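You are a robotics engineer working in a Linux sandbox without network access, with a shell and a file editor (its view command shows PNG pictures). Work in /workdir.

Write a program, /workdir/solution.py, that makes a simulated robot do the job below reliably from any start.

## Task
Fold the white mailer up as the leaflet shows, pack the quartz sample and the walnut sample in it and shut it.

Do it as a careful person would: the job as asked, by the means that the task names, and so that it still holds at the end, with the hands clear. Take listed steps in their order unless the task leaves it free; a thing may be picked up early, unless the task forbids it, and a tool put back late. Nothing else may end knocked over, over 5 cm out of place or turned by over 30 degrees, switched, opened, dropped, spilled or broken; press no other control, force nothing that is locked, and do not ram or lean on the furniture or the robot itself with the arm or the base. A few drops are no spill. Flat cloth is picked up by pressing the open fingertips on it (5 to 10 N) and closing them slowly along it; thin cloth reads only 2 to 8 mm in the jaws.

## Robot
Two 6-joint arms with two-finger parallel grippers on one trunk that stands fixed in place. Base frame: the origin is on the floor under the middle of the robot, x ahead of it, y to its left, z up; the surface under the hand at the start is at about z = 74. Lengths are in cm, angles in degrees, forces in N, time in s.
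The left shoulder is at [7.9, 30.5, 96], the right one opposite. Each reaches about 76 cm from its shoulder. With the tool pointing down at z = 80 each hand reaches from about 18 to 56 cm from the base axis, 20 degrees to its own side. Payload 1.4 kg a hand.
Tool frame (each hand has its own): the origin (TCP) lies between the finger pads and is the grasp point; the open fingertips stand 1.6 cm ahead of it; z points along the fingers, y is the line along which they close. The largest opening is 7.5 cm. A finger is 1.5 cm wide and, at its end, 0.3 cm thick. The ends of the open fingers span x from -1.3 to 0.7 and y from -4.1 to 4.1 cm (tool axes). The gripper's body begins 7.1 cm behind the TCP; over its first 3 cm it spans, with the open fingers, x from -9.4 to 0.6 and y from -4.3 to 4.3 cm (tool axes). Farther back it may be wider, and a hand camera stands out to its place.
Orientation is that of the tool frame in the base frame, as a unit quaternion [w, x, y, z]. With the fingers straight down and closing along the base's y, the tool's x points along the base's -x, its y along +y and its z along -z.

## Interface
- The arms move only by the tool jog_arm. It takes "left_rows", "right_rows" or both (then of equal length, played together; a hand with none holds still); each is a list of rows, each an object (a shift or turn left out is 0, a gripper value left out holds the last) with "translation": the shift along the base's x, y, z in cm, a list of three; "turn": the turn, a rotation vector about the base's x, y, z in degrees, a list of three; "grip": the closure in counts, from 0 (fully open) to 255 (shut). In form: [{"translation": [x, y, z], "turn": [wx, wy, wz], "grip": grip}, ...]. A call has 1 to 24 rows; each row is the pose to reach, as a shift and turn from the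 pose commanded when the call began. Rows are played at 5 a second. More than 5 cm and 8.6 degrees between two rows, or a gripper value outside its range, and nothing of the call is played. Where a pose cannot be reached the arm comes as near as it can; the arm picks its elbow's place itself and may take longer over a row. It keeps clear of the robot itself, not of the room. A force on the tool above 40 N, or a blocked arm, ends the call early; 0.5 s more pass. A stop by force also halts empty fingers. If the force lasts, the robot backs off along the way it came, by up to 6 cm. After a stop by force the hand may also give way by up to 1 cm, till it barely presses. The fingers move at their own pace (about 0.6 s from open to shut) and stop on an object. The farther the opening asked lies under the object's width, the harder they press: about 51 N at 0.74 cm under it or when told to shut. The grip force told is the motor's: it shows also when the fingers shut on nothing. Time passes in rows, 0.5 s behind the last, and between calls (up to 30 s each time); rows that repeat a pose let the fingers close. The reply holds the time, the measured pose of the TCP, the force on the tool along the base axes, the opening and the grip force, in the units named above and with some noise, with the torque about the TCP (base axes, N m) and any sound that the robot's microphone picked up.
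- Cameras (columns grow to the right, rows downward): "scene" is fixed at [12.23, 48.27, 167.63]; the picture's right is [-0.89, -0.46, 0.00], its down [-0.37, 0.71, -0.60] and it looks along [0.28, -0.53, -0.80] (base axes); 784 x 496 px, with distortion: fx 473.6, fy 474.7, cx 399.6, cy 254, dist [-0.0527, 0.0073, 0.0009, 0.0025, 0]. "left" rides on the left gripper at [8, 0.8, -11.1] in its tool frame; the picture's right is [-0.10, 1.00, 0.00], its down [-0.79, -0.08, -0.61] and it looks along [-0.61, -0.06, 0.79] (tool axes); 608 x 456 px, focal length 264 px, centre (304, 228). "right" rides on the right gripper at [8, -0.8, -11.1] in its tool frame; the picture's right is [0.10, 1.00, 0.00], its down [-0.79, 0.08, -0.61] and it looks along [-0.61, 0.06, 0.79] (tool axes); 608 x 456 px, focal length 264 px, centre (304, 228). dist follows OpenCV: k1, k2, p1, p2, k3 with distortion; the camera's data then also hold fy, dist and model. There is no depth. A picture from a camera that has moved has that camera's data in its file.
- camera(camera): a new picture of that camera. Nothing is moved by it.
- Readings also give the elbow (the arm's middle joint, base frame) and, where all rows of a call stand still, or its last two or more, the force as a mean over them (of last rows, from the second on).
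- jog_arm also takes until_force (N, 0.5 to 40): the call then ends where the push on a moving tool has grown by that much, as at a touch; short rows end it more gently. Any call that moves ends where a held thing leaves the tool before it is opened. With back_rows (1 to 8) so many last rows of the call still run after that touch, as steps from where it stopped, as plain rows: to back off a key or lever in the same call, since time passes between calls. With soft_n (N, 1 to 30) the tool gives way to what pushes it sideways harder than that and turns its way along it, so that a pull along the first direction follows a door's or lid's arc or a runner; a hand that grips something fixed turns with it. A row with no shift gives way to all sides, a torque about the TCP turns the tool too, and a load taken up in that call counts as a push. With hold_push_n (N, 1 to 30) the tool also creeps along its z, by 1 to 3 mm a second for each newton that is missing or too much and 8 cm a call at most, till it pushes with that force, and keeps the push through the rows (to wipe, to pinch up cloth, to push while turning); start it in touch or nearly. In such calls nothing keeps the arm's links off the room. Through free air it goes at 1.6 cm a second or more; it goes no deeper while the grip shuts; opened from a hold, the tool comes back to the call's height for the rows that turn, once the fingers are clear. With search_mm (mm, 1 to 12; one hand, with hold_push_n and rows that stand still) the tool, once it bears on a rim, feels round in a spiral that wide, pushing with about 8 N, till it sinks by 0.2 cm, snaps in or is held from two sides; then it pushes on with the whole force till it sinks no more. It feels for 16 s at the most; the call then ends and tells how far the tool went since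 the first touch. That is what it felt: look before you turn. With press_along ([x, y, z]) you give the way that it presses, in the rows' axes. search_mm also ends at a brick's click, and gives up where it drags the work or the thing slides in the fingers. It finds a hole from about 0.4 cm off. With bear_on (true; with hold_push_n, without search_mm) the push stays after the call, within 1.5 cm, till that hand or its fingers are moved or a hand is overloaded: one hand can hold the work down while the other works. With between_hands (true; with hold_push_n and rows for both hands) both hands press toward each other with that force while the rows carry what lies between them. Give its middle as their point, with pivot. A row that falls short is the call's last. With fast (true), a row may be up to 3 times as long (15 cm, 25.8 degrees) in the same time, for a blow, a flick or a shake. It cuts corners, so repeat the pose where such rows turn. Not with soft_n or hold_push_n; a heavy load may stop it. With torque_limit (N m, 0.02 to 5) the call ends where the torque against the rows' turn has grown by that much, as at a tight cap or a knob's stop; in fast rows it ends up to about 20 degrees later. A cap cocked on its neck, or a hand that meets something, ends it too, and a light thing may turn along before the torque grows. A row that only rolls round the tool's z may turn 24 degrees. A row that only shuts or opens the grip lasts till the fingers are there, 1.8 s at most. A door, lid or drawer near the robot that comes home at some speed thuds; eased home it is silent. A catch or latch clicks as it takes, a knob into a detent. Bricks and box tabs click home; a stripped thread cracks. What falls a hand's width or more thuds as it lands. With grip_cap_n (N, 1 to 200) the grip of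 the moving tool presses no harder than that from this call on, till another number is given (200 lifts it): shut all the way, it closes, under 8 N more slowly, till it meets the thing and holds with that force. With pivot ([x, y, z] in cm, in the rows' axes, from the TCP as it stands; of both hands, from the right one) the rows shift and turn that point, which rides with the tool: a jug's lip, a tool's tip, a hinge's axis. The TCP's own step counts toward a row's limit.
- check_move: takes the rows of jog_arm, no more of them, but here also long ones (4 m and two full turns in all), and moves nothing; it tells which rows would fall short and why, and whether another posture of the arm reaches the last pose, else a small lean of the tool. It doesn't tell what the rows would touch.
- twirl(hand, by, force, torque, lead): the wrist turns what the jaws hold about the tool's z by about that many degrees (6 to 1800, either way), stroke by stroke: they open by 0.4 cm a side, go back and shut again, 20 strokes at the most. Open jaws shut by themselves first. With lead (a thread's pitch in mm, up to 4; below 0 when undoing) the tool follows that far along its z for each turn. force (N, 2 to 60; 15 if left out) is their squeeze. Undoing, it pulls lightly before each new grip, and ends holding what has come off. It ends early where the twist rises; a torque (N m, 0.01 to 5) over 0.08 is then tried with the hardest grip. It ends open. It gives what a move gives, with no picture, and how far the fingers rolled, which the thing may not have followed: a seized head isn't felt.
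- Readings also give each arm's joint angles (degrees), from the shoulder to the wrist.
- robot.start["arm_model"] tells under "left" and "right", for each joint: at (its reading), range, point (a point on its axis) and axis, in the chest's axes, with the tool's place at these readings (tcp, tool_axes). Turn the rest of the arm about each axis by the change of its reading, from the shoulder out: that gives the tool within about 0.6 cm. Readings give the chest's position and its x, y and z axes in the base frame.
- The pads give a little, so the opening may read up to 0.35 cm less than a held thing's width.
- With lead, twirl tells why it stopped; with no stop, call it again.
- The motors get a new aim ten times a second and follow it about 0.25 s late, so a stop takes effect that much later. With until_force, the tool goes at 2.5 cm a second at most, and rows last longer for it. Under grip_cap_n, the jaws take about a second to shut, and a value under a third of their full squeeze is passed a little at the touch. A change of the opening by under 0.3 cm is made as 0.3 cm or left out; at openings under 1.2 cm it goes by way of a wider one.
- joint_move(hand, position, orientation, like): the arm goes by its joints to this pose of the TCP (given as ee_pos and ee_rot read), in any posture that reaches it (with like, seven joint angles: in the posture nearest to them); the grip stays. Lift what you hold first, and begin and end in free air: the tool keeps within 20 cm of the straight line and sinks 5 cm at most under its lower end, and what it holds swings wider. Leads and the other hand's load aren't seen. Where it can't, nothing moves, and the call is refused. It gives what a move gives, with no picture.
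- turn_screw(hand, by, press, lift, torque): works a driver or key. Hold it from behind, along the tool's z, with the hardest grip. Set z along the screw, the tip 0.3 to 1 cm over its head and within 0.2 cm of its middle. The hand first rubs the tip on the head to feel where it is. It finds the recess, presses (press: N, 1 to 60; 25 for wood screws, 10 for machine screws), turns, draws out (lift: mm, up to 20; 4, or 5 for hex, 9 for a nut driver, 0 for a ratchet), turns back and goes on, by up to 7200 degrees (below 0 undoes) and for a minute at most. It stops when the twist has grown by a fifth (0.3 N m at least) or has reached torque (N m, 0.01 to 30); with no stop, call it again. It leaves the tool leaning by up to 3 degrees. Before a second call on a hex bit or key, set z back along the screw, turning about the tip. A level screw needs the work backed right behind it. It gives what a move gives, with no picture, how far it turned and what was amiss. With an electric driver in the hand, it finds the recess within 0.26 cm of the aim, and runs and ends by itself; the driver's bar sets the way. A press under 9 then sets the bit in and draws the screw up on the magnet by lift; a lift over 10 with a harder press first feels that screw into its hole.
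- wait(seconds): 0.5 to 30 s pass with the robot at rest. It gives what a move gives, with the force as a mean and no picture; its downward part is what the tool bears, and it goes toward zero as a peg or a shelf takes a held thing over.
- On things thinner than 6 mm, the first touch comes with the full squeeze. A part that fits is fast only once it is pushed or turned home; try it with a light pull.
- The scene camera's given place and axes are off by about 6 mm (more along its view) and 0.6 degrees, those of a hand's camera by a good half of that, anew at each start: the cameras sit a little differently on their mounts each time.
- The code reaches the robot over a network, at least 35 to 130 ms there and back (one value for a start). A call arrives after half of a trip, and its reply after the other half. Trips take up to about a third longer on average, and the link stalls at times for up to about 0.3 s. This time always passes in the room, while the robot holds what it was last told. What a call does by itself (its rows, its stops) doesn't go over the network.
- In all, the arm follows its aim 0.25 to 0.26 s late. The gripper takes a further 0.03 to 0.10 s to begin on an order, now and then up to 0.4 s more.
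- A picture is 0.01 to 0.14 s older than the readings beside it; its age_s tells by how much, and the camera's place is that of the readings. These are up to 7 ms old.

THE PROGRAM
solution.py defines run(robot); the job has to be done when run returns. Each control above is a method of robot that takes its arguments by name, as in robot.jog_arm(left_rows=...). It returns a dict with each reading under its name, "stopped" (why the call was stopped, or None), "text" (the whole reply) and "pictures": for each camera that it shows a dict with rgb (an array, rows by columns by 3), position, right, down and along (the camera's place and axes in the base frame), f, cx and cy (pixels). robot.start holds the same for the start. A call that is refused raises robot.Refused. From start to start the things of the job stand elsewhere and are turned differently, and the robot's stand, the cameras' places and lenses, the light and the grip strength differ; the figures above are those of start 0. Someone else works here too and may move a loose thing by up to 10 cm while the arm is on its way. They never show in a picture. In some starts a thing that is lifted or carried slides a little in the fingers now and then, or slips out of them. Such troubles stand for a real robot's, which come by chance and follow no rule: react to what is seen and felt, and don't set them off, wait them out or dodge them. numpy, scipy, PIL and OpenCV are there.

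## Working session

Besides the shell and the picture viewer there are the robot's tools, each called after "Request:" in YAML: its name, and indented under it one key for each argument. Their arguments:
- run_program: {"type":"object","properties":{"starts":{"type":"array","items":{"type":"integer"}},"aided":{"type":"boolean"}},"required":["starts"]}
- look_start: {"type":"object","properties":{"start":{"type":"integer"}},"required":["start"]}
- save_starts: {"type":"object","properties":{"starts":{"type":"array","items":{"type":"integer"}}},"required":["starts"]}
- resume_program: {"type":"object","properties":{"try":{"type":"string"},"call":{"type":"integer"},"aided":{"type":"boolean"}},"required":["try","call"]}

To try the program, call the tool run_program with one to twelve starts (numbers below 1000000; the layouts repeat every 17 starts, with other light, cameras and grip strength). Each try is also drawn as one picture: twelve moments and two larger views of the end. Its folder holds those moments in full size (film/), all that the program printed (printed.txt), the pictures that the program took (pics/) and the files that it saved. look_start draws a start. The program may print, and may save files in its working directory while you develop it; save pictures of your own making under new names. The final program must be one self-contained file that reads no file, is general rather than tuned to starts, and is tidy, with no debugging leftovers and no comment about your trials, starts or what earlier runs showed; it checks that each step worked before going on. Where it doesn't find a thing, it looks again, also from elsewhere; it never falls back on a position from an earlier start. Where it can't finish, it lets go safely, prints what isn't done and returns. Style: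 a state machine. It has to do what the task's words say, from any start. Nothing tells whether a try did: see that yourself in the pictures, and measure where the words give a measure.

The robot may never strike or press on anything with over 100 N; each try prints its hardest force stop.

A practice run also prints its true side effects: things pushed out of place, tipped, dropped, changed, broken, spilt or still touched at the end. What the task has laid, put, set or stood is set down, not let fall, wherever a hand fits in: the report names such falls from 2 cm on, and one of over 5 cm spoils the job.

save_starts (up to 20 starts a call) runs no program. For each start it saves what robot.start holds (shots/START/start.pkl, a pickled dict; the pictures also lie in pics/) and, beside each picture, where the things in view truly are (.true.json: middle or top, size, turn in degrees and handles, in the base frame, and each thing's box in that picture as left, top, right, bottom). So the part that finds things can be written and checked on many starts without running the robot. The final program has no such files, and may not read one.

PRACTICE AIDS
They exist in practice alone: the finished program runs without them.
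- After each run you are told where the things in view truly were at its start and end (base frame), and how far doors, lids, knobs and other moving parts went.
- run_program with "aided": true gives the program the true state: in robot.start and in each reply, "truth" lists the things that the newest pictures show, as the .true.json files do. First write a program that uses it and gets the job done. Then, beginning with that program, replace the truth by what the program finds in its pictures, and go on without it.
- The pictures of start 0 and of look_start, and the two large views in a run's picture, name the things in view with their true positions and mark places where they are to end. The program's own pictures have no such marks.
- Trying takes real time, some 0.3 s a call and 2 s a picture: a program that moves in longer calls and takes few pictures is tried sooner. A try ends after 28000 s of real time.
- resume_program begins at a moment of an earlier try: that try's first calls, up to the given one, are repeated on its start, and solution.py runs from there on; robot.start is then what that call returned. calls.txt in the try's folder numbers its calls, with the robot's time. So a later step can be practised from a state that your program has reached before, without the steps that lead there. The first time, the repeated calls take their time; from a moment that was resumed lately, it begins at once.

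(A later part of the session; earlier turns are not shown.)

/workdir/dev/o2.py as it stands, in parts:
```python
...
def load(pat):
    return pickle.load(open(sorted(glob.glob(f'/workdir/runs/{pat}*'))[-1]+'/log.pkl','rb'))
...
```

```bash
cd /workdir; cat src/80_lid.py dev/dbg2.py dev/aid2.py dev/c9.py dev/c4.py dev/mkstate.py dev/lab2.py
```

```text
WING_R, WING_Z = 4.3, 11.6


class Closer(Worker):
    """Creases the tuck flap and the wings, and shuts the lid."""

    def fold_wing(self, side):
        """Push a wing round from behind till it nearly lies on the lid."""
        hand, name, place = WORKER[side], 'wing' + SIDES[side], self.held_box(WORKER[-side])
        at, lean = Stance(place, side), 68

        def push(angle):
            (c, s), gap = cos_sin(angle), np.interp(angle, (0, 150), (0.7, -0.2))
            back = at.axes @ heading(np.interp(angle, (20, 150), (-8, -42))) * cos_sin(lean)[1] + Z * cos_sin(lean)[0]
            axes = axes_from(-back, np.cross(back, Z) * side)
            crease = carry(place.frames()['lid'], (side * WING_X, 11.95 + WING_Z - WALL, 0))
            tip = crease + at.axes @ (WING_R * c + gap * s, -WING_R * s + gap * c, 0)
            return pose(tip - axes @ TIP, axes)
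        start = place.angles[name] - 30
        self.go(hand, push(start), SHUT)
        for a, b in ((start, 45), (45, 90), (90, 150)):
            self.move({hand: [push(angle) for angle in np.linspace(a, b, 12)]})
            self.trace(f'at {b}')
        self.rig.wait(6)
        self.trace('held')
        self.move({hand: [push(angle) for angle in np.linspace(150, 70, 10)] + [withdrawn(push(70), 3)]})
        self.mailer = place.folded({name: 88})

    def on_lid(self, panel, radius, lid, tuck=0, gap=0.0):
        """A point outside the lid or the tuck flap, so far from its crease, as crosswise() counts places."""
        frame = self.mailer.level().folded({'lid': lid, 'tuck': tuck}).frames()[panel]
        return self.crosswise()[0].local(carry(frame, PANELS[panel].crease + (0, radius, -CARD / 2 - gap)))

    def lower_lid(self):
        """Bring the lid down, its wings inside the side walls, till the flat tuck flap lies on the front wall."""
        at, hand, _ = self.crosswise()

        def push(angle, gap=0.0):
            return at.hand(self.on_lid('lid', 9, angle, gap=gap), (0, np.interp(angle, (0, 90), (62, 20))))
        start = self.mailer.angles['lid']
        self.go(hand, push(start, 2.5), SHUT)
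        for a, b in ((start, 30), (30, 60), (60, 88)):
            self.move({hand: [push(angle) for angle in np.linspace(a, b, 16)]})
            self.trace(f'lid {b}')
        self.rig.wait(4)
        self.move({hand: [push(angle) for angle in np.linspace(88, 45, 10)] + [push(45, 2.5)]})
        self.survey([self.mailer.folded({'lid': angle}) for angle in (45, 55, 65, 75, 85)], ['lid'])

    def tuck_in(self):
        """Fold the tuck flap over the front wall's edge, let the lid rise, and push the flap in behind the wall."""
        at, holder, tucker = self.crosswise()

        def straddle(lid, press, gap=0.0):
            """Jaws with one fingertip on the lid and one behind the back wall."""
            upper, lower = self.on_lid('lid', 3.8, lid, gap=gap), np.array([0, FLOOR_Y + CARD / 2 + gap, 4.0])
            _, y, z = upper - lower
            return at.hand((upper + lower) / 2 - press, (0, math.degrees(math.atan2(z, -y)))), math.hypot(y, z)

        def push(lid, tuck, gap):
            tip = self.on_lid('tuck', np.interp(tuck, (76, 100), (4.7, 3.5)), lid, tuck, gap)
            return at.hand(tip, (0, -np.interp(lid + tuck, (90, 160), (20, 62))))

        def play(*steps, count=10):
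            """Each step is the lid's angle, the flap's, and the depths that the two hands aim at."""
            rows = [row for a, b in zip(steps, steps[1:]) for row in np.linspace(a, b, count)[1:]]
            jaws = [straddle(lid, np.array([0, back, down])) for lid, _, back, down, _ in rows]
            self.move({holder: [tool for tool, _ in jaws],
                       tucker: [push(lid, tuck, -depth) for lid, tuck, _, _, depth in rows]},
                      {holder: [width for _, width in jaws]})
        start = self.mailer.angles['lid']
        self.go(holder, *straddle(start, 0, 1.2))
        jaws = [straddle(lid, Z * down) for lid, down in np.linspace((start, 0), (88, 0.3), 14)]
        self.move({holder: [tool for tool, _ in jaws]}, {holder: [width for _, width in jaws]})
        self.trace('held down')
        self.go(tucker, push(88, 0, 3), SHUT)
        steps = [(88, 0, 0, 0.3, -1), (85, 45, 0, 0.3, 0.3), (80, 76, 0.3, 0.3, 0.7), (70, 92, 0.5, 0.3, 1.0),
                 (56, 110, 0.7, 0.1, 1.2), (70, 110, 0.7, 0.5, 1.2)]
        for a, b in zip(steps, steps[1:]):
            play(a, b)
            self.trace(str(b[:2]))
        self.move({tucker: [push(70, 110, 3)], holder: [straddle(74, 0.5 * Z)[0]]}, step=0.8)
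        self.trace('released')
        jaws = [straddle(lid, 0.5 * Z) for lid in np.linspace(74, 90, 6)]
        self.move({holder: [tool for tool, _ in jaws]}, {holder: [width for _, width in jaws]})
        self.trace('down')
        self.let_go(holder, OPEN)
        self.mailer = self.mailer.folded({'lid': 85, 'tuck': 95})
        self.trace('let go')

    def press_lid(self):
        at, _, hand = self.crosswise()

        def press(angle, gap=0.0):
            return at.hand(self.on_lid('lid', 9.3, angle, gap=gap), (0, -10))
        self.go(hand, press(self.mailer.angles['lid'], 2.5), SHUT)
        self.move({hand: [press(angle) for angle in np.linspace(self.mailer.angles['lid'], 90, 6)]}, step=1)
        self.bear_down(hand, press(90), 15)
        self.rig.wait(6)
        self.trace('pressed')
        self.move({hand: [press(90, 5)]}, step=1)
        self.mailer = self.mailer.folded({'lid': 90, 'tuck': 90})
# ---- dev only
import pickle
LOG = []; OUT = []
KNOWN = ('stopped','text','time_s','pictures','truth','chest position','chest axes','taken')
def out(*a):
    OUT.append(' '.join(str(x) for x in a)); open('out.txt', 'w').write('\n'.join(OUT) + '\n')
np.set_printoptions(suppress=True, precision=2, linewidth=220, formatter={'float_kind': lambda v: f'{v:.3g}'})
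class Spy:
    def __init__(s, robot): s.r = robot; s.start = robot.start; s.Refused = robot.Refused; s.n = 0; s.truth = {t['name']: t for t in robot.start.get('truth') or []}; s.fresh = set(s.truth); s.t = 0; s.rig = None; s.job = None
    def __getattr__(s, name):
        def f(**k):
            before = s.job.snapshot() if s.job else None
            r = getattr(s.r, name)(**k); s.n += 1; s.t = r.get('time_s', s.t)
            if r.get('truth') is not None: s.fresh = {t['name'] for t in r['truth']}; s.truth.update({t['name']: t for t in r['truth']})
            LOG.append(dict(kind=name, n=s.n, args={a: b for a, b in k.items() if not a.endswith('rows')}, reply=dict(r), rows={a: b[-1] for a, b in k.items() if a.endswith('rows')}, before=before))
            if name != 'camera':
                extra = {a: b for a, b in r.items() if a not in KNOWN and not any(a.endswith(e) for e in ('ee_pos','ee_rot','contact_force','moment','opening','grasp_force','joint angles','elbow','mean force',"tool's z of"))}
                if extra or r.get('stopped'): out('   !', s.n, r.get('stopped'), str(extra)[:300])
            return r
        return f
TN = {'front wall':'front','back wall':'back','lid':'lid','tuck flap':'tuck'}
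for _w, _t in (('right','+'),('left','-')):
    TN.update({f'{_w} front ear':'front ear'+_t, f'{_w} back ear':'back ear'+_t, f'{_w} outer wall':'outer'+_t, f'{_w} wall top':'rim'+_t, f'{_w} inner wall':'inner'+_t, f'{_w} lid wing':'wing'+_t})
def short(n): return ''.join(w[0] for w in n[:-1].split()) + n[-1] if n[-1] in '+-' else n
def true_angles(T): return {TN[n[13:]]: t['now'] for n, t in T.items() if 'now' in t and n[13:] in TN}
def true_mailer(T):
    m = T['white mailer']; return Mailer.lying(*m['centre'][:2], m['yaw'], true_angles(T))
def show(g, tag='', hands=()):
    s = g.robot; m = s.truth.get('white mailer'); txt = ''
    if m: txt = f"{m['centre']} y{m['yaw']} t{m['tilt']}{'' if 'white mailer' in s.fresh else '?'} " + ' '.join(f"{short(TN[n[13:]])}={t['now']:.0f}{'' if n in s.fresh else '?'}" for n, t in s.truth.items() if 'now' in t and abs(t['now']) > 1.5)
    for h in hands: txt += f" | {h[0]} s{g.strain(h).round(1)} F{g.force(h).round()} o{g.opening(h)}"
    out(f'[{s.n} t={s.t:.0f}] {tag}: {txt}')
def dev_run(robot, main):
    spy = Spy(robot); LOG.append(dict(kind='start', n=0, reply=dict(robot.start)))
    try: main(spy)
    finally: pickle.dump(LOG, open('log.pkl', 'wb'))
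EDGES={48.6:22.7,41.5:18.2,53.5:18,43.6:23.5,48.4:32,39.0:23,40.3:23.5,42.5:23,45.5:28,46.0:27,31.3:18.3,38.2:19,38.3:25,44.4:27.5,39.6:18.5,44.5:21.3,49.9:23.5}
class Aid:
    def trace(s, tag, hands=HANDS):
        if tag == 'seen':
            m = s.mailer; out(f"      seen {m.centre.round(1)} y{m.yaw:.1f} " + ' '.join(f'{short(n)}={a:.0f}' for n, a in m.angles.items() if abs(a) > 1.5), ['%d/%d' % agreement([v], m) for v in s.views]); hands = ()
        show(s.rig, tag, hands)
    def begin(s):
        robot = s.rig.robot; robot.job = s
        for h in HANDS: s.park(h)
        s.rig.look('scene'); T = robot.truth; s.mailer = true_mailer(T)
        s.edge = EDGES[min(EDGES, key=lambda k: abs(k - s.mailer.centre[0]))]
        s.fixtures = [(pose((78, -45, 89)), np.array([(21,30,0),(-21,30,0),(-21,-30,0),(21,-30,0)], float), 30)]
        s.see_samples(); s.calibrate(); out(s.rig.calibration.errors[:2].round(1))
    def see_samples(s):
        T = s.rig.robot.truth
        for n in ('quartz', 'walnut'): t = T[n + ' sample']; s.samples[n] = pose(t['centre'], rotation(Z * t['yaw']))
    def snapshot(s):
        if s.mailer is None: return None
        return dict(errors=s.rig.calibration.errors.round(3).tolist(), frame=s.mailer.frame.round(5).tolist(), angles={k: round(float(a), 1) for k, a in s.mailer.angles.items()}, edge=s.edge, command={h: c.round(5).tolist() for h, c in s.rig.command.items()}, target={h: c.round(5).tolist() for h, c in s.rig.target.items()}, holding=list(s.holding), jaws={h: float(j) for h, j in s.rig.jaws.items()}, samples={k: f.round(4).tolist() for k, f in s.samples.items()})
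    def save(s):
        out('SAVE', s.rig.robot.n); open(f'state{s.rig.robot.n}.txt', 'w').write('STATE=' + repr(s.snapshot()) + '\n')
    def restore(s):
        s.rig.robot.job = s; s.rig.calibration = Calibration(np.array(STATE['errors'])); s.mailer = Mailer(np.array(STATE['frame']), STATE['angles']); s.edge = STATE['edge']; s.holding.update(STATE.get('holding', ()))
        s.rig.command = {h: np.array(c) for h, c in STATE['command'].items()}; s.rig.target = {h: np.array(c) for h, c in STATE['target'].items()}; s.rig.jaws = STATE['jaws']; s.samples = {k: np.array(f) for k, f in STATE['samples'].items()}
        s.fixtures = [(pose((78, -45, 89)), np.array([(21,30,0),(-21,30,0),(-21,-30,0),(21,-30,0)], float), 30)]
    def peek(s, tag, cameras=('left', 'right')):
        for c in cameras: s.rig.robot.camera(camera=c)
        s.trace(tag)
def run(robot):
    def guarded(spy):
        try: main(spy)
        except Exception as e:
            import traceback; out('FAIL', repr(e), [f'{t.name}:{t.lineno}' for t in traceback.extract_tb(e.__traceback__)][2:])
        for c in CAMERAS: spy.camera(camera=c)
    dev_run(robot, guarded)
def fine(J, tag, h='left', t='-'):
    rig = J.rig; a = true_angles(rig.robot.truth); v = [a.get(k + t, 0) for k in ('outer', 'rim', 'inner')]
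    o, ri, i = np.radians(v); px = 9.85 + 6.37 * np.cos(o) + 0.67 * np.cos(o + ri); pz = 6.37 * np.sin(o) + 0.67 * np.sin(o + ri); s = o + ri + i
    out(rig.robot.n, tag, v, 'tab x %.2f z %.3f' % (px + 6.46 * np.cos(s), pz + 6.46 * np.sin(s) - 0.15 * abs(np.cos(s)) - 0.15), 'o', rig.opening(h), rig.reply[h + '_grasp_force'], 'F', rig.force(h).round(), 's', rig.strain(h).round(1), 'tip z %.1f' % (carry(rig.tool(h), TIP)[2] - BENCH))
class Exp(SideFolder, WallFolder, Dragger, Packer): pass
def main(robot):
    J = type('J', (Aid, Exp), {})(robot); J.restore()
    for side in (-1, 1):
        J.hold(side)
        if side < 0: J.stand_back_wall(side)
        J.roll_side(side); J.lock_side(side); J.unhold(side); J.survey([J.mailer]); J.save()
class Exp(WallFolder, Dragger, Packer): pass
def main(robot):
    J = type('J', (Aid, Exp), {})(robot); J.begin(); J.see_samples()
    for n, h in (('quartz', 'left'), ('walnut', 'right')):
        if abs(J.samples[n][1, 3]) < 44: J.move_aside(n, h)
    J.drag(Mailer.lying(J.edge + 11.7, np.interp(J.edge, (21, 22, 32), (18, 14, 11)), 185)); J.save()
    J.pinch_front(); J.swing_floor(); J.save(); J.fold_back(); J.save()
# mkstate.py RUN n : the program's state after its call n -> /tmp/state.txt; prints the try's call number
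exec(open('/workdir/dev/o2.py').read())
L=load(sys.argv[1]); n=int(sys.argv[2]); e=[e for e in L if e['n']==n+1][0]
open('/tmp/state.txt','w').write('STATE='+repr(e['before'])+'\n')
d=sorted(glob.glob(f'/workdir/runs/{sys.argv[1]}*'))[-1]; total=len(open(d+'/calls.txt').read().strip().split('\n'))
print(d.split('/')[-1],'call',total-L[-1]['n']+n)
import sys,glob; sys.path.insert(0,'/workdir/dev')
import sim
for _f in sorted(glob.glob('/workdir/src/[1-8]*.py')): exec(compile(open(_f).read(),_f,'exec'))
np.set_printoptions(suppress=True,precision=1,linewidth=200)
def short(n): return ''.join(w[0] for w in n[:-1].split()) + n[-1] if n[-1] in '+-' else n
class Lab:
    views=(); tags=None; quiet=False; hide=False
    def setup(s,S,edge):
        s.S=S; s.edge=edge; s.sync()
    def sync(s):
        c,R,q=s.S.state(); s.mailer=Mailer(pose(c,R),q)
    def observe(s,*a,**k): s.sync(); s.trace('seen')
    def survey(s,*a,**k):
        s.sync()
        for h in HANDS:
            if h not in s.holding: s.overlook(h,s.mailer.centre+3*Z)
        s.observe()
    def trace(s,tag):
        S=s.S; c,R,q=S.state(); yaw=math.degrees(math.atan2(R[1,0],R[0,0]))
        if not s.quiet: print(f'{tag}: c{c} y{yaw:.0f} t{math.degrees(math.acos(min(1,R[2,2]))):.0f} '+' '.join(f'{short(n)}={a:.0f}' for n,a in q.items() if abs(a)>2.5 and not (s.hide and n in TRAY)),
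          '|',' '.join(f'{a[0]+a[a.index("."):] if "." in a else short(a)}/{short(b) if "." not in b else b}={v:.0f}' for (a,b),v in S.touch.items() if v>0.5))
        S.touch={}
        if s.views and (s.tags is None or tag in s.tags): S.snap(tag,s.views)
def lab(cls,edge,c,yaw,angles={},views=(),tags=None,**k):
    S=sim.Sim(edge=edge,c=c,yaw=yaw,angles=angles,**k); J=type('J',(Lab,cls),{})(S); J.setup(S,edge); J.views=views; J.tags=tags; return J
def attempt(J,*steps):
    try:
        for f in steps: f()
    except Setback as e:
        import traceback; print('SETBACK',e,J.rig.reply['stopped'],[(k,v) for k,v in J.rig.reply.items() if 'reach' in k],[f'{t.name}:{t.lineno}' for t in traceback.extract_tb(e.__traceback__)][1:]); J.tags=None; J.trace('failed')
    if J.S.frames: J.S.sheet()
TRAY={n:90 for n in HINGES if n[:3] not in('lid','tuc','win')}
def rigid_tray(J,packed=True):
    S=J.S
    for n in TRAY: S.m.jnt_stiffness[S.m.joint(n).id]=30; S.m.dof_damping[S.m.joint(n).dofadr[0]]=0.3; S.m.dof_armature[S.m.joint(n).dofadr[0]]=1e-3
    S.frac=np.array([1.0 if n in TRAY else 0.6 for n in S.hn])
    if packed:
        for n,z in(('quartz',1.06),('walnut',2.87)):
            a=S.m.joint(n).qposadr[0]; S.d.qpos[a:a+3]=carry(J.mailer.frame,(0,-0.3,z))/100; y=math.radians(J.mailer.yaw); S.d.qpos[a+3:a+7]=[math.cos(y/2),0,0,math.sin(y/2)]
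_short=short
def short(n): return _short(n)
```

```bash
cd /workdir; ls runs/040*/ runs/040*/film runs/040*/pics | head -70; cat /tmp/l5.py; cat /tmp/l3.py; cat dev/sim.py
```

```text
runs/040_start16/:
calls.txt
film
film.png
log.pkl
out.txt
pics
printed.txt
solution.py
state41.txt
state80.txt

runs/040_start16/film:
00_474s.png
01_503s.png
02_529s.png
03_557s.png
04_588s.png
05_610s.png
06_679s.png
07_693s.png
08_731s.png
09_768s.png
10_768s.png
11_769s.png

runs/040_start16/pics:
329_scene.json
329_scene.png
370_left.json
370_left.png
371_right.json
371_right.png
372_scene.json
372_scene.png
410_left.json
410_left.png
411_right.json
411_right.png
412_scene.json
412_scene.png
413_left.json
413_left.png
414_right.json
414_right.png
415_scene.json
415_scene.png
exec(open('/workdir/dev/lab2.py').read())
class Exp(Closer, SideFolder, WallFolder): pass
J=lab(Exp,23.5,(40,3),180,{**TRAY,'wing+':86,'wing-':86},views=[(180,5,110)]); J.hide=True; rigid_tray(J); J.S.cardcard=True
attempt(J,lambda:J.park('left'),lambda:J.park('right'),J.lower_lid,J.tuck_in,J.press_lid,lambda:J.trace('end'))
exec(open('/workdir/dev/lab2.py').read())
class Exp(Closer, SideFolder, WallFolder): pass
J=lab(Exp,23.5,(38,4),-90,TRAY,views=[(200,25,130),(90,10,130)],tags=('held','failed')); J.hide=True; rigid_tray(J)
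attempt(J,lambda:J.park('left'),lambda:J.park('right'),lambda:J.hold(-1),lambda:J.fold_wing(-1),lambda:J.unhold(-1),J.survey,lambda:J.hold(1),lambda:J.fold_wing(1),lambda:J.trace('rest'))
"""Local stand-in for the robot, for designing motions (dev only)."""
import mujoco, math, numpy as np, cv2
for _f in ('base','kin','shape'): exec(open(f'/workdir/dev/{_f}.py').read())
KP=np.array([300,300,280,13,15,10.]); KV=np.array([25,25,18,1.5,1.5,0.8]); FR=[0.4,0.6,0.6,0.1,0.08,0.04]
def S(v,k=0.01): return ' '.join(f'{x*k:.6g}' for x in np.ravel(v))
def finger_pts(s,a,b):
    prof={0:(1.6,-0.6,0.6,0.3),1:(-2,-4.0,0.65,1.15),2:(-5.6,-8.5,0.7,2.4),3:(-7.1,-9.4,0.7,2.5)}
    P=[]
    for i in (a,b):
        z,x0,x1,t=prof[i]
        for x in (x0,x1): P+=[(x,s*(0 if i<2 else 0.2),z),(x,s*t,z)]
    return np.array(P)
def build(edge,c,yaw,kc,mu):
    A=''; B=''; act=''
    for s in (1,-1):
        for k in range(3): A+=f'<mesh name="f{s}{k}" vertex="{S(finger_pts(s,k,k+1))}"/>'
    for h,bit in (('left',2),('right',4)):
        J=lambda i,ax:f'<joint name="{h}{i}" axis="{ax}" armature="{0.05 if i<3 else 0.004}" frictionloss="{FR[i]}" damping="{KV[i]}"/>'
        G=lambda n,rest,m=0.05:f'<geom name="{h}.{n}" group="{1 if n in ("upper","j1","fore") else 0}" {rest} mass="{m}" contype="{bit}" conaffinity="{9+(6-bit)}" friction="{mu[0]}"/>'
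        fing=''
        for s in (1,-1):
            fing+=f'<body name="{h}f{s}" gravcomp="1"><joint name="{h}f{s}" type="slide" axis="0 {s} 0" range="-0.001 0.0375" armature="0.3" damping="60"/>'+''.join(G(f'f{"+" if s>0 else "-"}{k}',f'type="mesh" mesh="f{s}{k}"',0.02) for k in range(3))+'</body>'
        cy=0.008 if h=='left' else -0.008
        B+=f'''<body pos="{S(BASE[h])}" gravcomp="1">{J(0,"0 0 1")}{G("j1",'type="sphere" size="0.03"')}
<body pos="{L0/100} 0 0" gravcomp="1">{J(1,"0 1 0")}{G("upper",f'type="capsule" size="0.033" fromto="0 0 0 0 0 {L1/100}"',1)}
<body pos="0 0 {L1/100}" gravcomp="1">{J(2,"0 1 0")}{G("fore",f'type="capsule" size="0.032" fromto="-0.05 0 0.02 0 0 {L2/100}"',0.8)}
<body pos="0 0 {L2/100}" gravcomp="1">{J(3,"0 1 0")}{G("link4",'type="capsule" size="0.028" fromto="0 0 0 -0.055 0 0.035"',0.1)}{G("motor",f'type="cylinder" size="0.03" fromto="-0.03 0 {L3/100} -0.083 0 {L3/100}"',0.3)}
<body pos="0 0 {L3/100}" gravcomp="1">{J(4,"-1 0 0")}{G("wrist",'type="capsule" size="0.03" fromto="0 0 -0.005 0 0 0.035"',0.3)}
<body gravcomp="1">{J(5,"0 0 1")}<inertial pos="0 0 0.06" mass="0.2" diaginertia="1e-4 1e-4 1e-4"/><body name="{h}" pos="{S(-WRIST)}" gravcomp="1">
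{G("cyl",'type="cylinder" size="0.031" fromto="-0.0445 0 -0.14 -0.0445 0 -0.10"')}{G("body",'type="box" size="0.05 0.043 0.012" pos="-0.044 0 -0.083"')}
{G("stalk",f'type="capsule" size="0.005" fromto="-0.014 0 -0.126 0.087 {cy} -0.123"',0.01)}{G("cam",f'type="sphere" size="0.016" pos="0.087 {cy} -0.123"',0.02)}{fing}
</body></body></body></body></body></body></body>'''
        for i in range(6): act+=f'<position name="{h}{i}" joint="{h}{i}" kp="{KP[i]}"/>'
        for s in (1,-1): act+=f'<position name="{h}f{s}" joint="{h}f{s}" kp="12000" forcerange="-25 25"/>'
    def panel(n):
        nonlocal A
        par,pt,d,poly=PANELS[n]; V=[(x,y,z) for x,y in poly for z in (-THICK/2,THICK/2)]
        A+=f'<mesh name="{n}" vertex="{S(V)}"/>'
        P=np.array(poly); area=abs(np.cross(P,np.roll(P,1,0)).sum())/2 if False else abs((P[:,0]*np.roll(P[:,1],1)-P[:,1]*np.roll(P[:,0],1)).sum())/2
        if par:
            along=P@np.array([d[1],-d[0]]); near=np.abs((P-pt)@np.array(d))<0.2; ln=np.ptp(along[near])
            j=f'<joint name="{n}" pos="{S([*pt,0])}" axis="{d[1]} {-d[0]} 0" range="{-1.2 if "ear" in n else -0.02} 3.1" stiffness="{kc*ln}" damping="{0.0004*ln}" armature="1e-4" frictionloss="{0.00015*ln}" solreflimit="0.004 1"/>'
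            head=f'<body name="{n}">'
        else:
            j='<joint name="floor" type="free" armature="1e-4"/>'; head=f'<body name="{n}" pos="{S([*c,BENCH+THICK/2])}" euler="0 0 {math.radians(yaw)}">'
        return head+j+f'<geom name="{n}" type="mesh" mesh="{n}" mass="{area*5e-5}" contype="1" conaffinity="15" friction="{mu[2]}"/>'+''.join(panel(k) for k in PANELS if PANELS[k][0]==n)+'</body>'
    box=panel('floor')
    smp=''.join(f'<body name="{n}" pos="0.5 {y} 0.749"><joint name="{n}" type="free"/><geom name="{n}" type="box" size="0.05 0.025 0.009" mass="{m}" contype="1" conaffinity="15" friction="0.5"/></body>' for n,y,m in (('quartz',0.5,0.2),('walnut',-0.5,0.06)))
    eq=''.join(f'<joint joint1="{h}f1" joint2="{h}f-1" solref="0.003 1"/>' for h in ('left','right'))
    return f'''<mujoco><compiler angle="radian"/><option timestep="0.001" integrator="implicitfast" cone="elliptic" impratio="10"/>
<default><geom solref="0.002 1" solimp="0.99 0.999 0.0005"/></default><asset>{A}</asset><worldbody>
<geom name="bench" type="box" size="0.35 0.65 0.02" pos="{edge/100+0.35} 0 0.72" contype="8" conaffinity="0" friction="{mu[1]}"/>
<geom name="platform" group="1" type="box" size="0.1 0.4 0.02" pos="0.057 0 0.835" contype="8" conaffinity="0"/>{B}{box}{smp}</worldbody><equality>{eq}</equality><actuator>{act}</actuator></mujoco>'''
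def q_sim(q):
    a=np.radians(q); a[2]-=math.radians(ELBOW_OFF); a[3]+=math.radians(ELBOW_OFF); return a
class Sim:
    class Refused(Exception): pass
    def __init__(s,edge=23,c=(38,0),yaw=0,kc=0.0255,mu=(1.0,0.65,0.4),angles={},hands=None,frac=0.6):
        s.m=mujoco.MjModel.from_xml_string(build(edge,c,yaw,kc,mu)); s.d=mujoco.MjData(s.m); s.frac=frac
        s.hn=[n for n in PANELS if n!='floor']; s.ha=np.array([s.m.joint(n).qposadr[0] for n in s.hn])
        for n,a in angles.items():
            i=s.m.joint(n).qposadr[0]; s.d.qpos[i]=s.m.qpos_spring[i]=math.radians(a)
        s.cmd=hands or {'left':(np.array([31,33,96.]),DOWN),'right':(np.array([31,-33,96.]),DOWN)}
        s.qa={h:np.array([s.m.joint(f'{h}{i}').qposadr[0] for i in range(6)]) for h in s.cmd}
        s.ca={h:np.array([s.m.actuator(f'{h}{i}').id for i in range(6)]) for h in s.cmd}
        s.open={}
        for h in s.cmd:
            s.d.qpos[s.qa[h]]=s.d.ctrl[s.ca[h]]=q_sim(ik(h,*s.cmd[h])); s.open[h]=7.5
            for k in (1,-1): s.d.joint(f'{h}f{k}').qpos[0]=s.d.actuator(f'{h}f{k}').ctrl[0]=0.0375
        s.touch={}; s.frames=[]; s.run(0.1); s.start=s.reply()
    def pose(s,h): b=s.d.body(h); return b.xpos*100,b.xmat.reshape(3,3).copy()
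    def wrench(s,h):
        jp=np.zeros((3,s.m.nv)); jr=jp.copy(); mujoco.mj_jacBody(s.m,s.d,jp,jr,s.m.body(h).id)
        da=[s.m.joint(f'{h}{i}').dofadr[0] for i in range(6)]
        tau=KP*(s.d.qpos[s.qa[h]]-s.d.ctrl[s.ca[h]])+KV*s.d.qvel[da]
        return np.linalg.lstsq(np.vstack([jp,jr])[:,da].T,tau,rcond=1e-3)[0]
    def run(s,T):
        f=np.zeros(6)
        for _ in range(int(round(T/0.02))):
            for h in s.open:
                for k in (1,-1):
                    a=s.d.actuator(f'{h}f{k}'); a.ctrl[0]+=np.clip(s.open[h]/200-a.ctrl[0],-0.00125,0.00125)
            mujoco.mj_step(s.m,s.d,20)
            q=s.d.qpos[s.ha]; r=s.m.qpos_spring[s.ha]
            s.m.qpos_spring[s.ha]=r+(np.maximum(s.frac*q,np.minimum(r,q+0.17))-r)*0.02/2.8
            acc={}
            for i in range(s.d.ncon):
                c=s.d.contact[i]; a,b=sorted((s.m.geom(c.geom1).name,s.m.geom(c.geom2).name),key=lambda n:'.' not in n)
                if '.' in a or 'platform' in (a,b) or (s.cardcard and 'bench' not in (a,b)):
                    mujoco.mj_contactForce(s.m,s.d,i,f); acc[a,b]=acc.get((a,b),0)+f[0]
            for k,v in acc.items(): s.touch[k]=max(s.touch.get(k,0),v)
    cardcard=False
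    def state(s):
        b=s.d.body('floor'); R=b.xmat.reshape(3,3)
        return b.xpos*100,R.copy(),dict(zip(s.hn,np.degrees(s.d.qpos[s.ha])))
    def reply(s,stopped=None):
        r={'stopped':stopped,'time_s':round(s.d.time,1),'pictures':{}}
        for h in s.cmd:
            p,R=s.pose(h); q=Rot.from_matrix(R).as_quat(); w=s.wrench(h)
            r.update({h+'_ee_pos':p.round(2).tolist(),h+'_ee_rot':[q[3],*q[:3]],h+'_contact_force':w[:3].round(1).tolist(),h+'_moment':w[3:].round(2).tolist(),
              h+'_opening':round(100*(s.d.joint(h+'f1').qpos[0]+s.d.joint(h+'f-1').qpos[0]),2),h+'_grasp_force':abs(s.d.actuator(h+'f1').force[0])})
        r['state']=s.state()
        return r
    def wait(s,seconds): s.run(seconds); return s.reply()
    def jog_arm(s,left_rows=None,right_rows=None,until_force=None,grip_cap_n=None,**kw):
        rows={h:r for h,r in (('left',left_rows),('right',right_rows)) if r}; c0=dict(s.cmd)
        f0={h:s.wrench(h)[:3] for h in rows}
        for h in rows:
            if grip_cap_n:
                for k in (1,-1): s.m.actuator(f'{h}f{k}').forcerange[:]=[-min(51,grip_cap_n),min(51,grip_cap_n)]
        for k in range(len(next(iter(rows.values())))):
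            tgt={}; n=10
            for h in rows:
                row=rows[h][k]; P=(c0[h][0]+row['translation'],rotv(row['turn'])@c0[h][1])
                if margin(h,*P)<0:
                    s.run(0.5); r=s.reply(); r[h+' hand out of reach']=f'row {k+1} {P[0].round(1)} {None if ik(h,*P) is None else ik(h,*P).round()}'; return r
                if until_force: n=max(n,int(np.linalg.norm(P[0]-s.cmd[h][0])/2.5/0.02))
                tgt[h]=(s.d.ctrl[s.ca[h]].copy(),q_sim(ik(h,*P))); s.cmd[h]=P
                if 'grip' in row: s.open[h]=7.5*(1-row['grip']/255)-(0.6 if row['grip']==255 else 0)
            for i in range(1,n+1):
                for h,(a,b) in tgt.items(): s.d.ctrl[s.ca[h]]=a+(b-a)*i/n
                s.run(0.02)
                for h in rows:
                    F=s.wrench(h)[:3]
                    if np.linalg.norm(F)>40 or (until_force and np.linalg.norm(F-f0[h])>until_force):
                        for g in rows: s.cmd[g]=s.pose(g); s.d.ctrl[s.ca[g]]=s.d.qpos[s.qa[g]]
                        s.run(0.5); return s.reply('force')
        s.run(0.5); return s.reply()
    def render(s,az,el,dist=200,look=None,W=300,H=250,f=1300):
        look=(s.state()[0]+[0,0,7]) if look is None else np.array(look,float)
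        a,e=math.radians(az),math.radians(el); z=-np.array([math.cos(a)*math.cos(e),math.sin(a)*math.cos(e),math.sin(e)])
        x=unit(np.cross(z,[0,0,1])); y=np.cross(z,x); U,V=np.meshgrid((np.arange(W)-W/2)/f,(np.arange(H)-H/2)/f)
        D=z+U[...,None]*x+V[...,None]*y; D/=np.linalg.norm(D,axis=-1,keepdims=True)
        gid=np.zeros(W*H,'i4'); t=np.zeros(W*H); N=np.zeros(W*H*3)
        mujoco.mj_multiRay(s.m,s.d,(look-z*dist)/100,D.ravel(),np.array([1,0,0,0,0,0],"u1"),1,-1,gid,t,N,W*H,10.)
        col=np.zeros((s.m.ngeom+1,3)); col[-1]=40
        for i in range(s.m.ngeom):
            n=s.m.geom(i).name; col[i]=(110,150,255) if n[:5]=='left.' else (255,130,110) if n[:6]=='right.' else (170,130,80) if n=='bench' else (90,90,90) if n=='platform' else (120,220,120) if n in('quartz','walnut') else (255,255,245)
        N=N.reshape(H,W,3); sh=0.45+0.3*np.abs((N*D).sum(-1))+0.25*np.abs(N@unit([0.3,0.5,0.8])); gid=gid.reshape(H,W)
        im=col[gid]*sh[...,None]; im[1:][gid[1:]!=gid[:-1]]*=0.5; im[:,1:][gid[:,1:]!=gid[:,:-1]]*=0.5
        return np.ascontiguousarray(im.clip(0,255).astype('u1'))
    def snap(s,tag,views):
        for v in views:
            im=s.render(*v); cv2.putText(im,tag,(3,12),0,0.4,(255,255,0),1); s.frames.append(im)
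    def sheet(s,name='s.png',cols=4):
        F=s.frames+[s.frames[0]*0]*(-len(s.frames)%cols)
        cv2.imwrite('/workdir/pics/'+name,np.vstack([np.hstack(F[i:i+cols]) for i in range(0,len(F),cols)])[...,::-1])
```

View /workdir/runs/040_start16/film/11_769s.png

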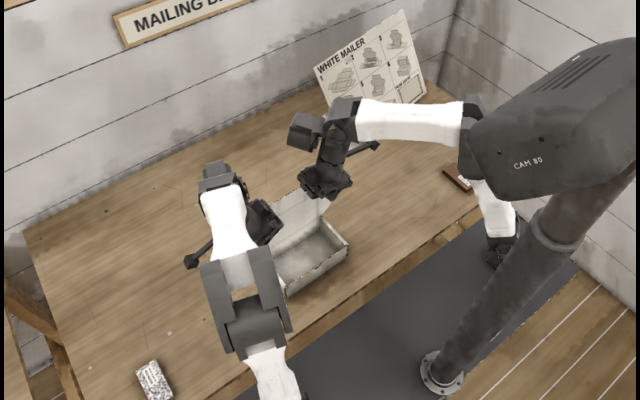

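```bash
cd /workdir; cat runs/040*/out.txt | tail -30; python - <<'E'
import pickle
L=pickle.load(open('runs/040_start16/log.pkl','rb'))
for t in L[-1]['reply']['truth']: print(t)
E
```

```text
[10 t=630] nudged: [37.8, 4.6, 74.2] y-89.0 t0 be+=87 fe+=88 be-=90 fe-=88 front=88 back=90 | l s[-0.2 -0.1 0.3] F[4 0 -1] o0.0 | r s[-0 -0.2 -0.6] F[-3 -6 16] o0.23
[15 t=644] lowered: [38.1, 4.7, 74.2] y-90.0 t0 be+=87 fe+=88 be-=90 fe-=88 front=88 back=86 o-=21 r-=10 i-=9 | l s[-0.1 -0.1 0.1] F[1 2 -1] o0.0 | r s[-0.2 -0.4 -0.7] F[-3 -7 12] o0.23
[18 t=653] upright: [38.1, 4.7, 74.1] y-90.0 t0 be+=87 fe+=88 be-=90 fe-=90 front=88 back=86 o-=90 r-=40 i-=12 | l s[-0.2 -0.4 0.1] F[-1 3 4] o5.61 | r s[-0.2 -0.4 -0.7] F[-2 -6 13] o0.23
[19 t=658] bend 120: [38.2, 4.7, 74.1] y-90.0 t0 be+=87 fe+=88 be-=90 fe-=90 front=88 back=86 o-=90 r-=99 i-=13 | l s[-0.6 -0.7 -0.1] F[-1 6 6] o4.79 | r s[-0.2 -0.4 -0.7] F[-2 -6 13] o0.23
[20 t=663] bend 160: [38.2, 4.7, 74.1] y-90.0 t0 be+=87 fe+=88 be-=90 fe-=90 front=88 back=86 o-=90 r-=99 i-=58 | l s[-0.7 -0.4 -0.3] F[-2 2 4] o2.87 | r s[-0.2 -0.4 -0.7] F[-1 -6 12] o0.23
[21 t=664] pinched: [38.2, 4.7, 74.1] y-90.0 t0 be+=87 fe+=88 be-=90 fe-=90 front=88 back=86 o-=90 r-=74 i-=106 | l s[-0.7 -0.1 -0.4] F[-0 -0 10] o0.86 | r s[-0.2 -0.4 -0.7] F[-2 -5 12] o0.23
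   ! 23 None {'heard': 'click, click'}
[23 t=669] light: [38.2, 4.7, 74.1] y-90.0 t0 be+=87 fe+=88 be-=90 fe-=90 front=88 back=87 o-=90 r-=80 i-=100 | l s[-0 -0.1 0] F[1 -1 0] o0.89 | r s[-0.2 -0.5 -0.7] F[-1 -5 12] o0.23
[24 t=670] dragged: [38.2, 4.7, 74.1] y-90.0 t0 be+=87 fe+=88 be-=90 fe-=90 front=88 back=87 o-=90 r-=80 i-=100 | l s[0.1 -0.2 -0.5] F[-7 2 26] o0.86 | r s[-0.3 -0.5 -0.7] F[-2 -4 12] o0.23
[27 t=674] above: [38.2, 4.7, 74.2] y-90.0 t0 be+=87 fe+=88 be-=90 fe-=90 front=88 back=88 o-=90 r-=81 i-=99 | l s[0.2 -0.1 0.1] F[1 0 -1] o0.0 | r s[-0.2 -0.5 -0.7] F[-0 -4 11] o0.23
[32 t=681] seated: [38.2, 4.7, 74.1] y-90.0 t0 be+=87 fe+=88 be-=90 fe-=90 front=88 back=88 o-=90 r-=94 i-=86 | l s[0.1 -0.1 -0.6] F[-6 3 22] o0.0 | r s[-0.3 -0.5 -0.7] F[-1 -5 12] o0.23
      seen [38 4.8 74.2] y-89.5 front=88 back=88 fe+=87 be+=86 fe-=87 be-=89 o-=89 r-=90 i-=90 ['115/143', '89/102', '106/148']
[41 t=693] seen: [38.2, 4.9, 74.1] y-89.0 t0 be+=87 fe+=88 be-=90 fe-=90 front=88? back=88? o-=90 r-=93 i-=86
SAVE 41
[52 t=717] lowered: [38.3, 4.8, 74.2] y-89.0 t0 be+=87 fe+=88 be-=90 fe-=90 o+=21 r+=9 i+=8 front=89 back=88 o-=90 r-=93 i-=86 | l s[0 0.2 -0.5] F[-3 7 12] o0.23 | r s[-0.1 0.1 0.1] F[1 -2 -3] o0.0
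[55 t=726] upright: [38.3, 4.8, 74.2] y-89.0 t0 be+=90 fe+=90 be-=90 fe-=90 o+=90 r+=40 i+=12 front=89 back=88? o-=90 r-=93 i-=86 | l s[-0 0.2 -0.5] F[-1 6 12] o0.23 | r s[-0.2 0.2 0.1] F[1 -4 2] o5.58
[56 t=731] bend 120: [38.3, 4.8, 74.2] y-89.0 t0 be+=90 fe+=90 be-=90? fe-=90 o+=90 r+=99 i+=12 front=88 back=88 o-=90 r-=93 i-=86 | l s[-0 0.2 -0.5] F[-3 5 14] o0.23 | r s[-0.4 0.4 -0.1] F[-3 -3 1] o5.02
[57 t=736] bend 160: [38.3, 4.8, 74.2] y-89.0 t0 be+=90 fe+=90 be-=90? fe-=90 o+=90 r+=99 i+=55 front=88 back=88 o-=90 r-=93 i-=86 | l s[-0 0.2 -0.5] F[-1 4 13] o0.23 | r s[-0.5 -0.1 -0.4] F[-2 -3 2] o3.04
[58 t=738] pinched: [38.4, 4.8, 74.1] y-89.0 t0 be+=90 fe+=90 be-=90 fe-=90 o+=90 r+=75 i+=105 front=88 back=88? o-=90 r-=93 i-=86 | l s[-0 0.2 -0.5] F[-2 4 13] o0.23 | r s[-0.5 -0.3 -0.5] F[0 1 8] o0.86
   ! 60 None {'heard': 'click, click'}
[60 t=742] light: [38.4, 4.8, 74.2] y-89.0 t0 be+=90 fe+=90 be-=90 fe-=90 o+=90 r+=81 i+=100 front=88 back=88? o-=90 r-=93 i-=86 | l s[-0 0.3 -0.5] F[-2 3 11] o0.23 | r s[-0.1 -0 0] F[0 1 0] o0.89
[61 t=743] dragged: [38.4, 4.8, 74.1] y-89.0 t0 be+=90 fe+=90 be-=90 fe-=90 o+=90 r+=81 i+=100 front=88 back=88? o-=90 r-=93 i-=86 | l s[-0.1 0.3 -0.5] F[-1 4 11] o0.23 | r s[-0 0 -0.5] F[-2 -2 14] o0.89
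[64 t=747] above: [38.4, 4.7, 74.2] y-89.0 t0 be+=90 fe+=90 be-=90 fe-=90 o+=90 r+=81 i+=98 front=89 back=88? o-=90 r-=93 i-=86 | l s[-0 0.3 -0.5] F[-1 3 11] o0.23 | r s[-0.1 -0.1 -0.1] F[-1 -2 0] o0.0
[71 t=756] seated: [38.4, 4.7, 74.1] y-89.0 t0 be+=90 fe+=90 be-=90 fe-=90 o+=90 r+=94 i+=86 front=88 back=88? o-=90 r-=93 i-=86 | l s[-0.1 0.3 -0.5] F[-0 3 11] o0.23 | r s[-0.2 0 -0.9] F[-5 -1 21] o0.0
      seen [38.1 4.3 74.2] y-89.0 front=89 back=89 fe+=86 be+=85 o+=90 r+=90 i+=90 fe-=87 be-=89 o-=90 r-=90 i-=90 ['76/101', '107/146', '94/141']
[80 t=768] seen: [38.4, 4.5, 74.1] y-89.0 t0 be+=90? fe+=90? be-=90 fe-=90 o+=90 r+=93 i+=86 front=89? back=89? o-=90 r-=93 i-=86
SAVE 80
{'name': 'white mailer', 'centre': [38.4, 4.5, 74.1], 'size': [19.6, 11.3, 0.3], 'yaw': -89.0, 'tilt': 0, 'foot_top_z': [74.0, 74.3]}
{'name': 'quartz sample', 'centre': [32.6, 50.1, 74.9], 'size': [10.0, 5.0, 1.8], 'yaw': 0.0, 'tilt': 0, 'foot_top_z': [74.0, 75.8]}
{'name': 'white mailer inside', 'top': [38.8, 4.5, 74.3], 'size': [15.2, 8.6], 'yaw': -89.0}
{'name': 'walnut sample', 'centre': [33.4, -49.3, 74.9], 'size': [10.0, 5.0, 1.8], 'yaw': 180.0, 'tilt': 0, 'foot_top_z': [74.0, 75.8]}
{'name': 'white mailer left lid wing', 'centre': [44.0, 15.6, 86.0], 'handles': [[44.0, 17.8, 87.1]], 'moves': 'turns', 'axis': [0.02, 0.0, 1.0], 'pivot': [44.1, 13.2, 85.8], 'now': 0.4, 'shut_open': [90.0, 0.0]}
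{'name': 'white mailer tuck flap', 'centre': [44.3, 4.5, 94.2], 'handles': [[44.4, 4.5, 96.2]], 'moves': 'turns', 'axis': [0.01, -1.0, 0.0], 'pivot': [44.3, 4.5, 91.4], 'now': 0.1, 'shut_open': [90.0, 0.0]}
{'name': 'white mailer right lid wing', 'centre': [44.3, -6.5, 86.0], 'handles': [[44.3, -8.8, 87.1]], 'moves': 'turns', 'axis': [-0.02, 0.0, -1.0], 'pivot': [44.3, -4.2, 85.8], 'now': 1.2, 'shut_open': [90.0, 0.0]}
{'name': 'white mailer left wall top', 'centre': [38.2, 14.0, 80.4], 'moves': 'turns', 'axis': [1.0, 0.01, 0.0], 'pivot': [38.2, 14.3, 80.5], 'now': 92.8, 'shut_open': [90.0, 0.0]}
{'name': 'white mailer lid', 'centre': [44.2, 4.5, 85.9], 'moves': 'turns', 'axis': [0.01, -1.0, 0.0], 'pivot': [44.1, 4.5, 80.4], 'now': -0.3, 'shut_open': [90.0, 0.0]}
{'name': 'white mailer right wall top', 'centre': [38.5, -5.1, 80.4], 'moves': 'turns', 'axis': [-1.0, -0.01, 0.0], 'pivot': [38.5, -5.4, 80.5], 'now': 92.9, 'shut_open': [90.0, 0.0]}
{'name': 'white mailer left outer wall', 'centre': [38.2, 14.3, 77.3], 'moves': 'turns', 'axis': [1.0, 0.01, 0.0], 'pivot': [38.2, 14.3, 74.1], 'now': 89.6, 'shut_open': [90.0, 0.0]}
{'name': 'white mailer left inner wall', 'centre': [38.2, 13.6, 77.3], 'handles': [[38.2, 13.6, 75.0]], 'moves': 'turns', 'axis': [1.0, 0.01, 0.0], 'pivot': [38.2, 13.7, 80.4], 'now': 86.5, 'shut_open': [90.0, 0.0]}
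{'name': 'white mailer left front ear', 'centre': [35.0, 13.9, 77.2], 'handles': [[37.0, 14.0, 76.9]], 'moves': 'turns', 'axis': [0.02, 0.0, -1.0], 'pivot': [32.5, 13.9, 77.4], 'now': 89.5, 'shut_open': [90.0, 0.0]}
{'name': 'white mailer left back ear', 'centre': [41.4, 14.0, 77.2], 'handles': [[39.5, 14.0, 76.8]], 'moves': 'turns', 'axis': [0.01, 0.0, 1.0], 'pivot': [43.9, 14.0, 77.4], 'now': 89.5, 'shut_open': [90.0, 0.0]}
{'name': 'white mailer right inner wall', 'centre': [38.5, -4.7, 77.3], 'handles': [[38.5, -4.6, 75.0]], 'moves': 'turns', 'axis': [-1.0, -0.01, 0.0], 'pivot': [38.5, -4.7, 80.4], 'now': 86.4, 'shut_open': [90.0, 0.0]}
{'name': 'white mailer right outer wall', 'centre': [38.5, -5.4, 77.3], 'moves': 'turns', 'axis': [-1.0, -0.01, 0.0], 'pivot': [38.5, -5.4, 74.1], 'now': 89.6, 'shut_open': [90.0, 0.0]}
```

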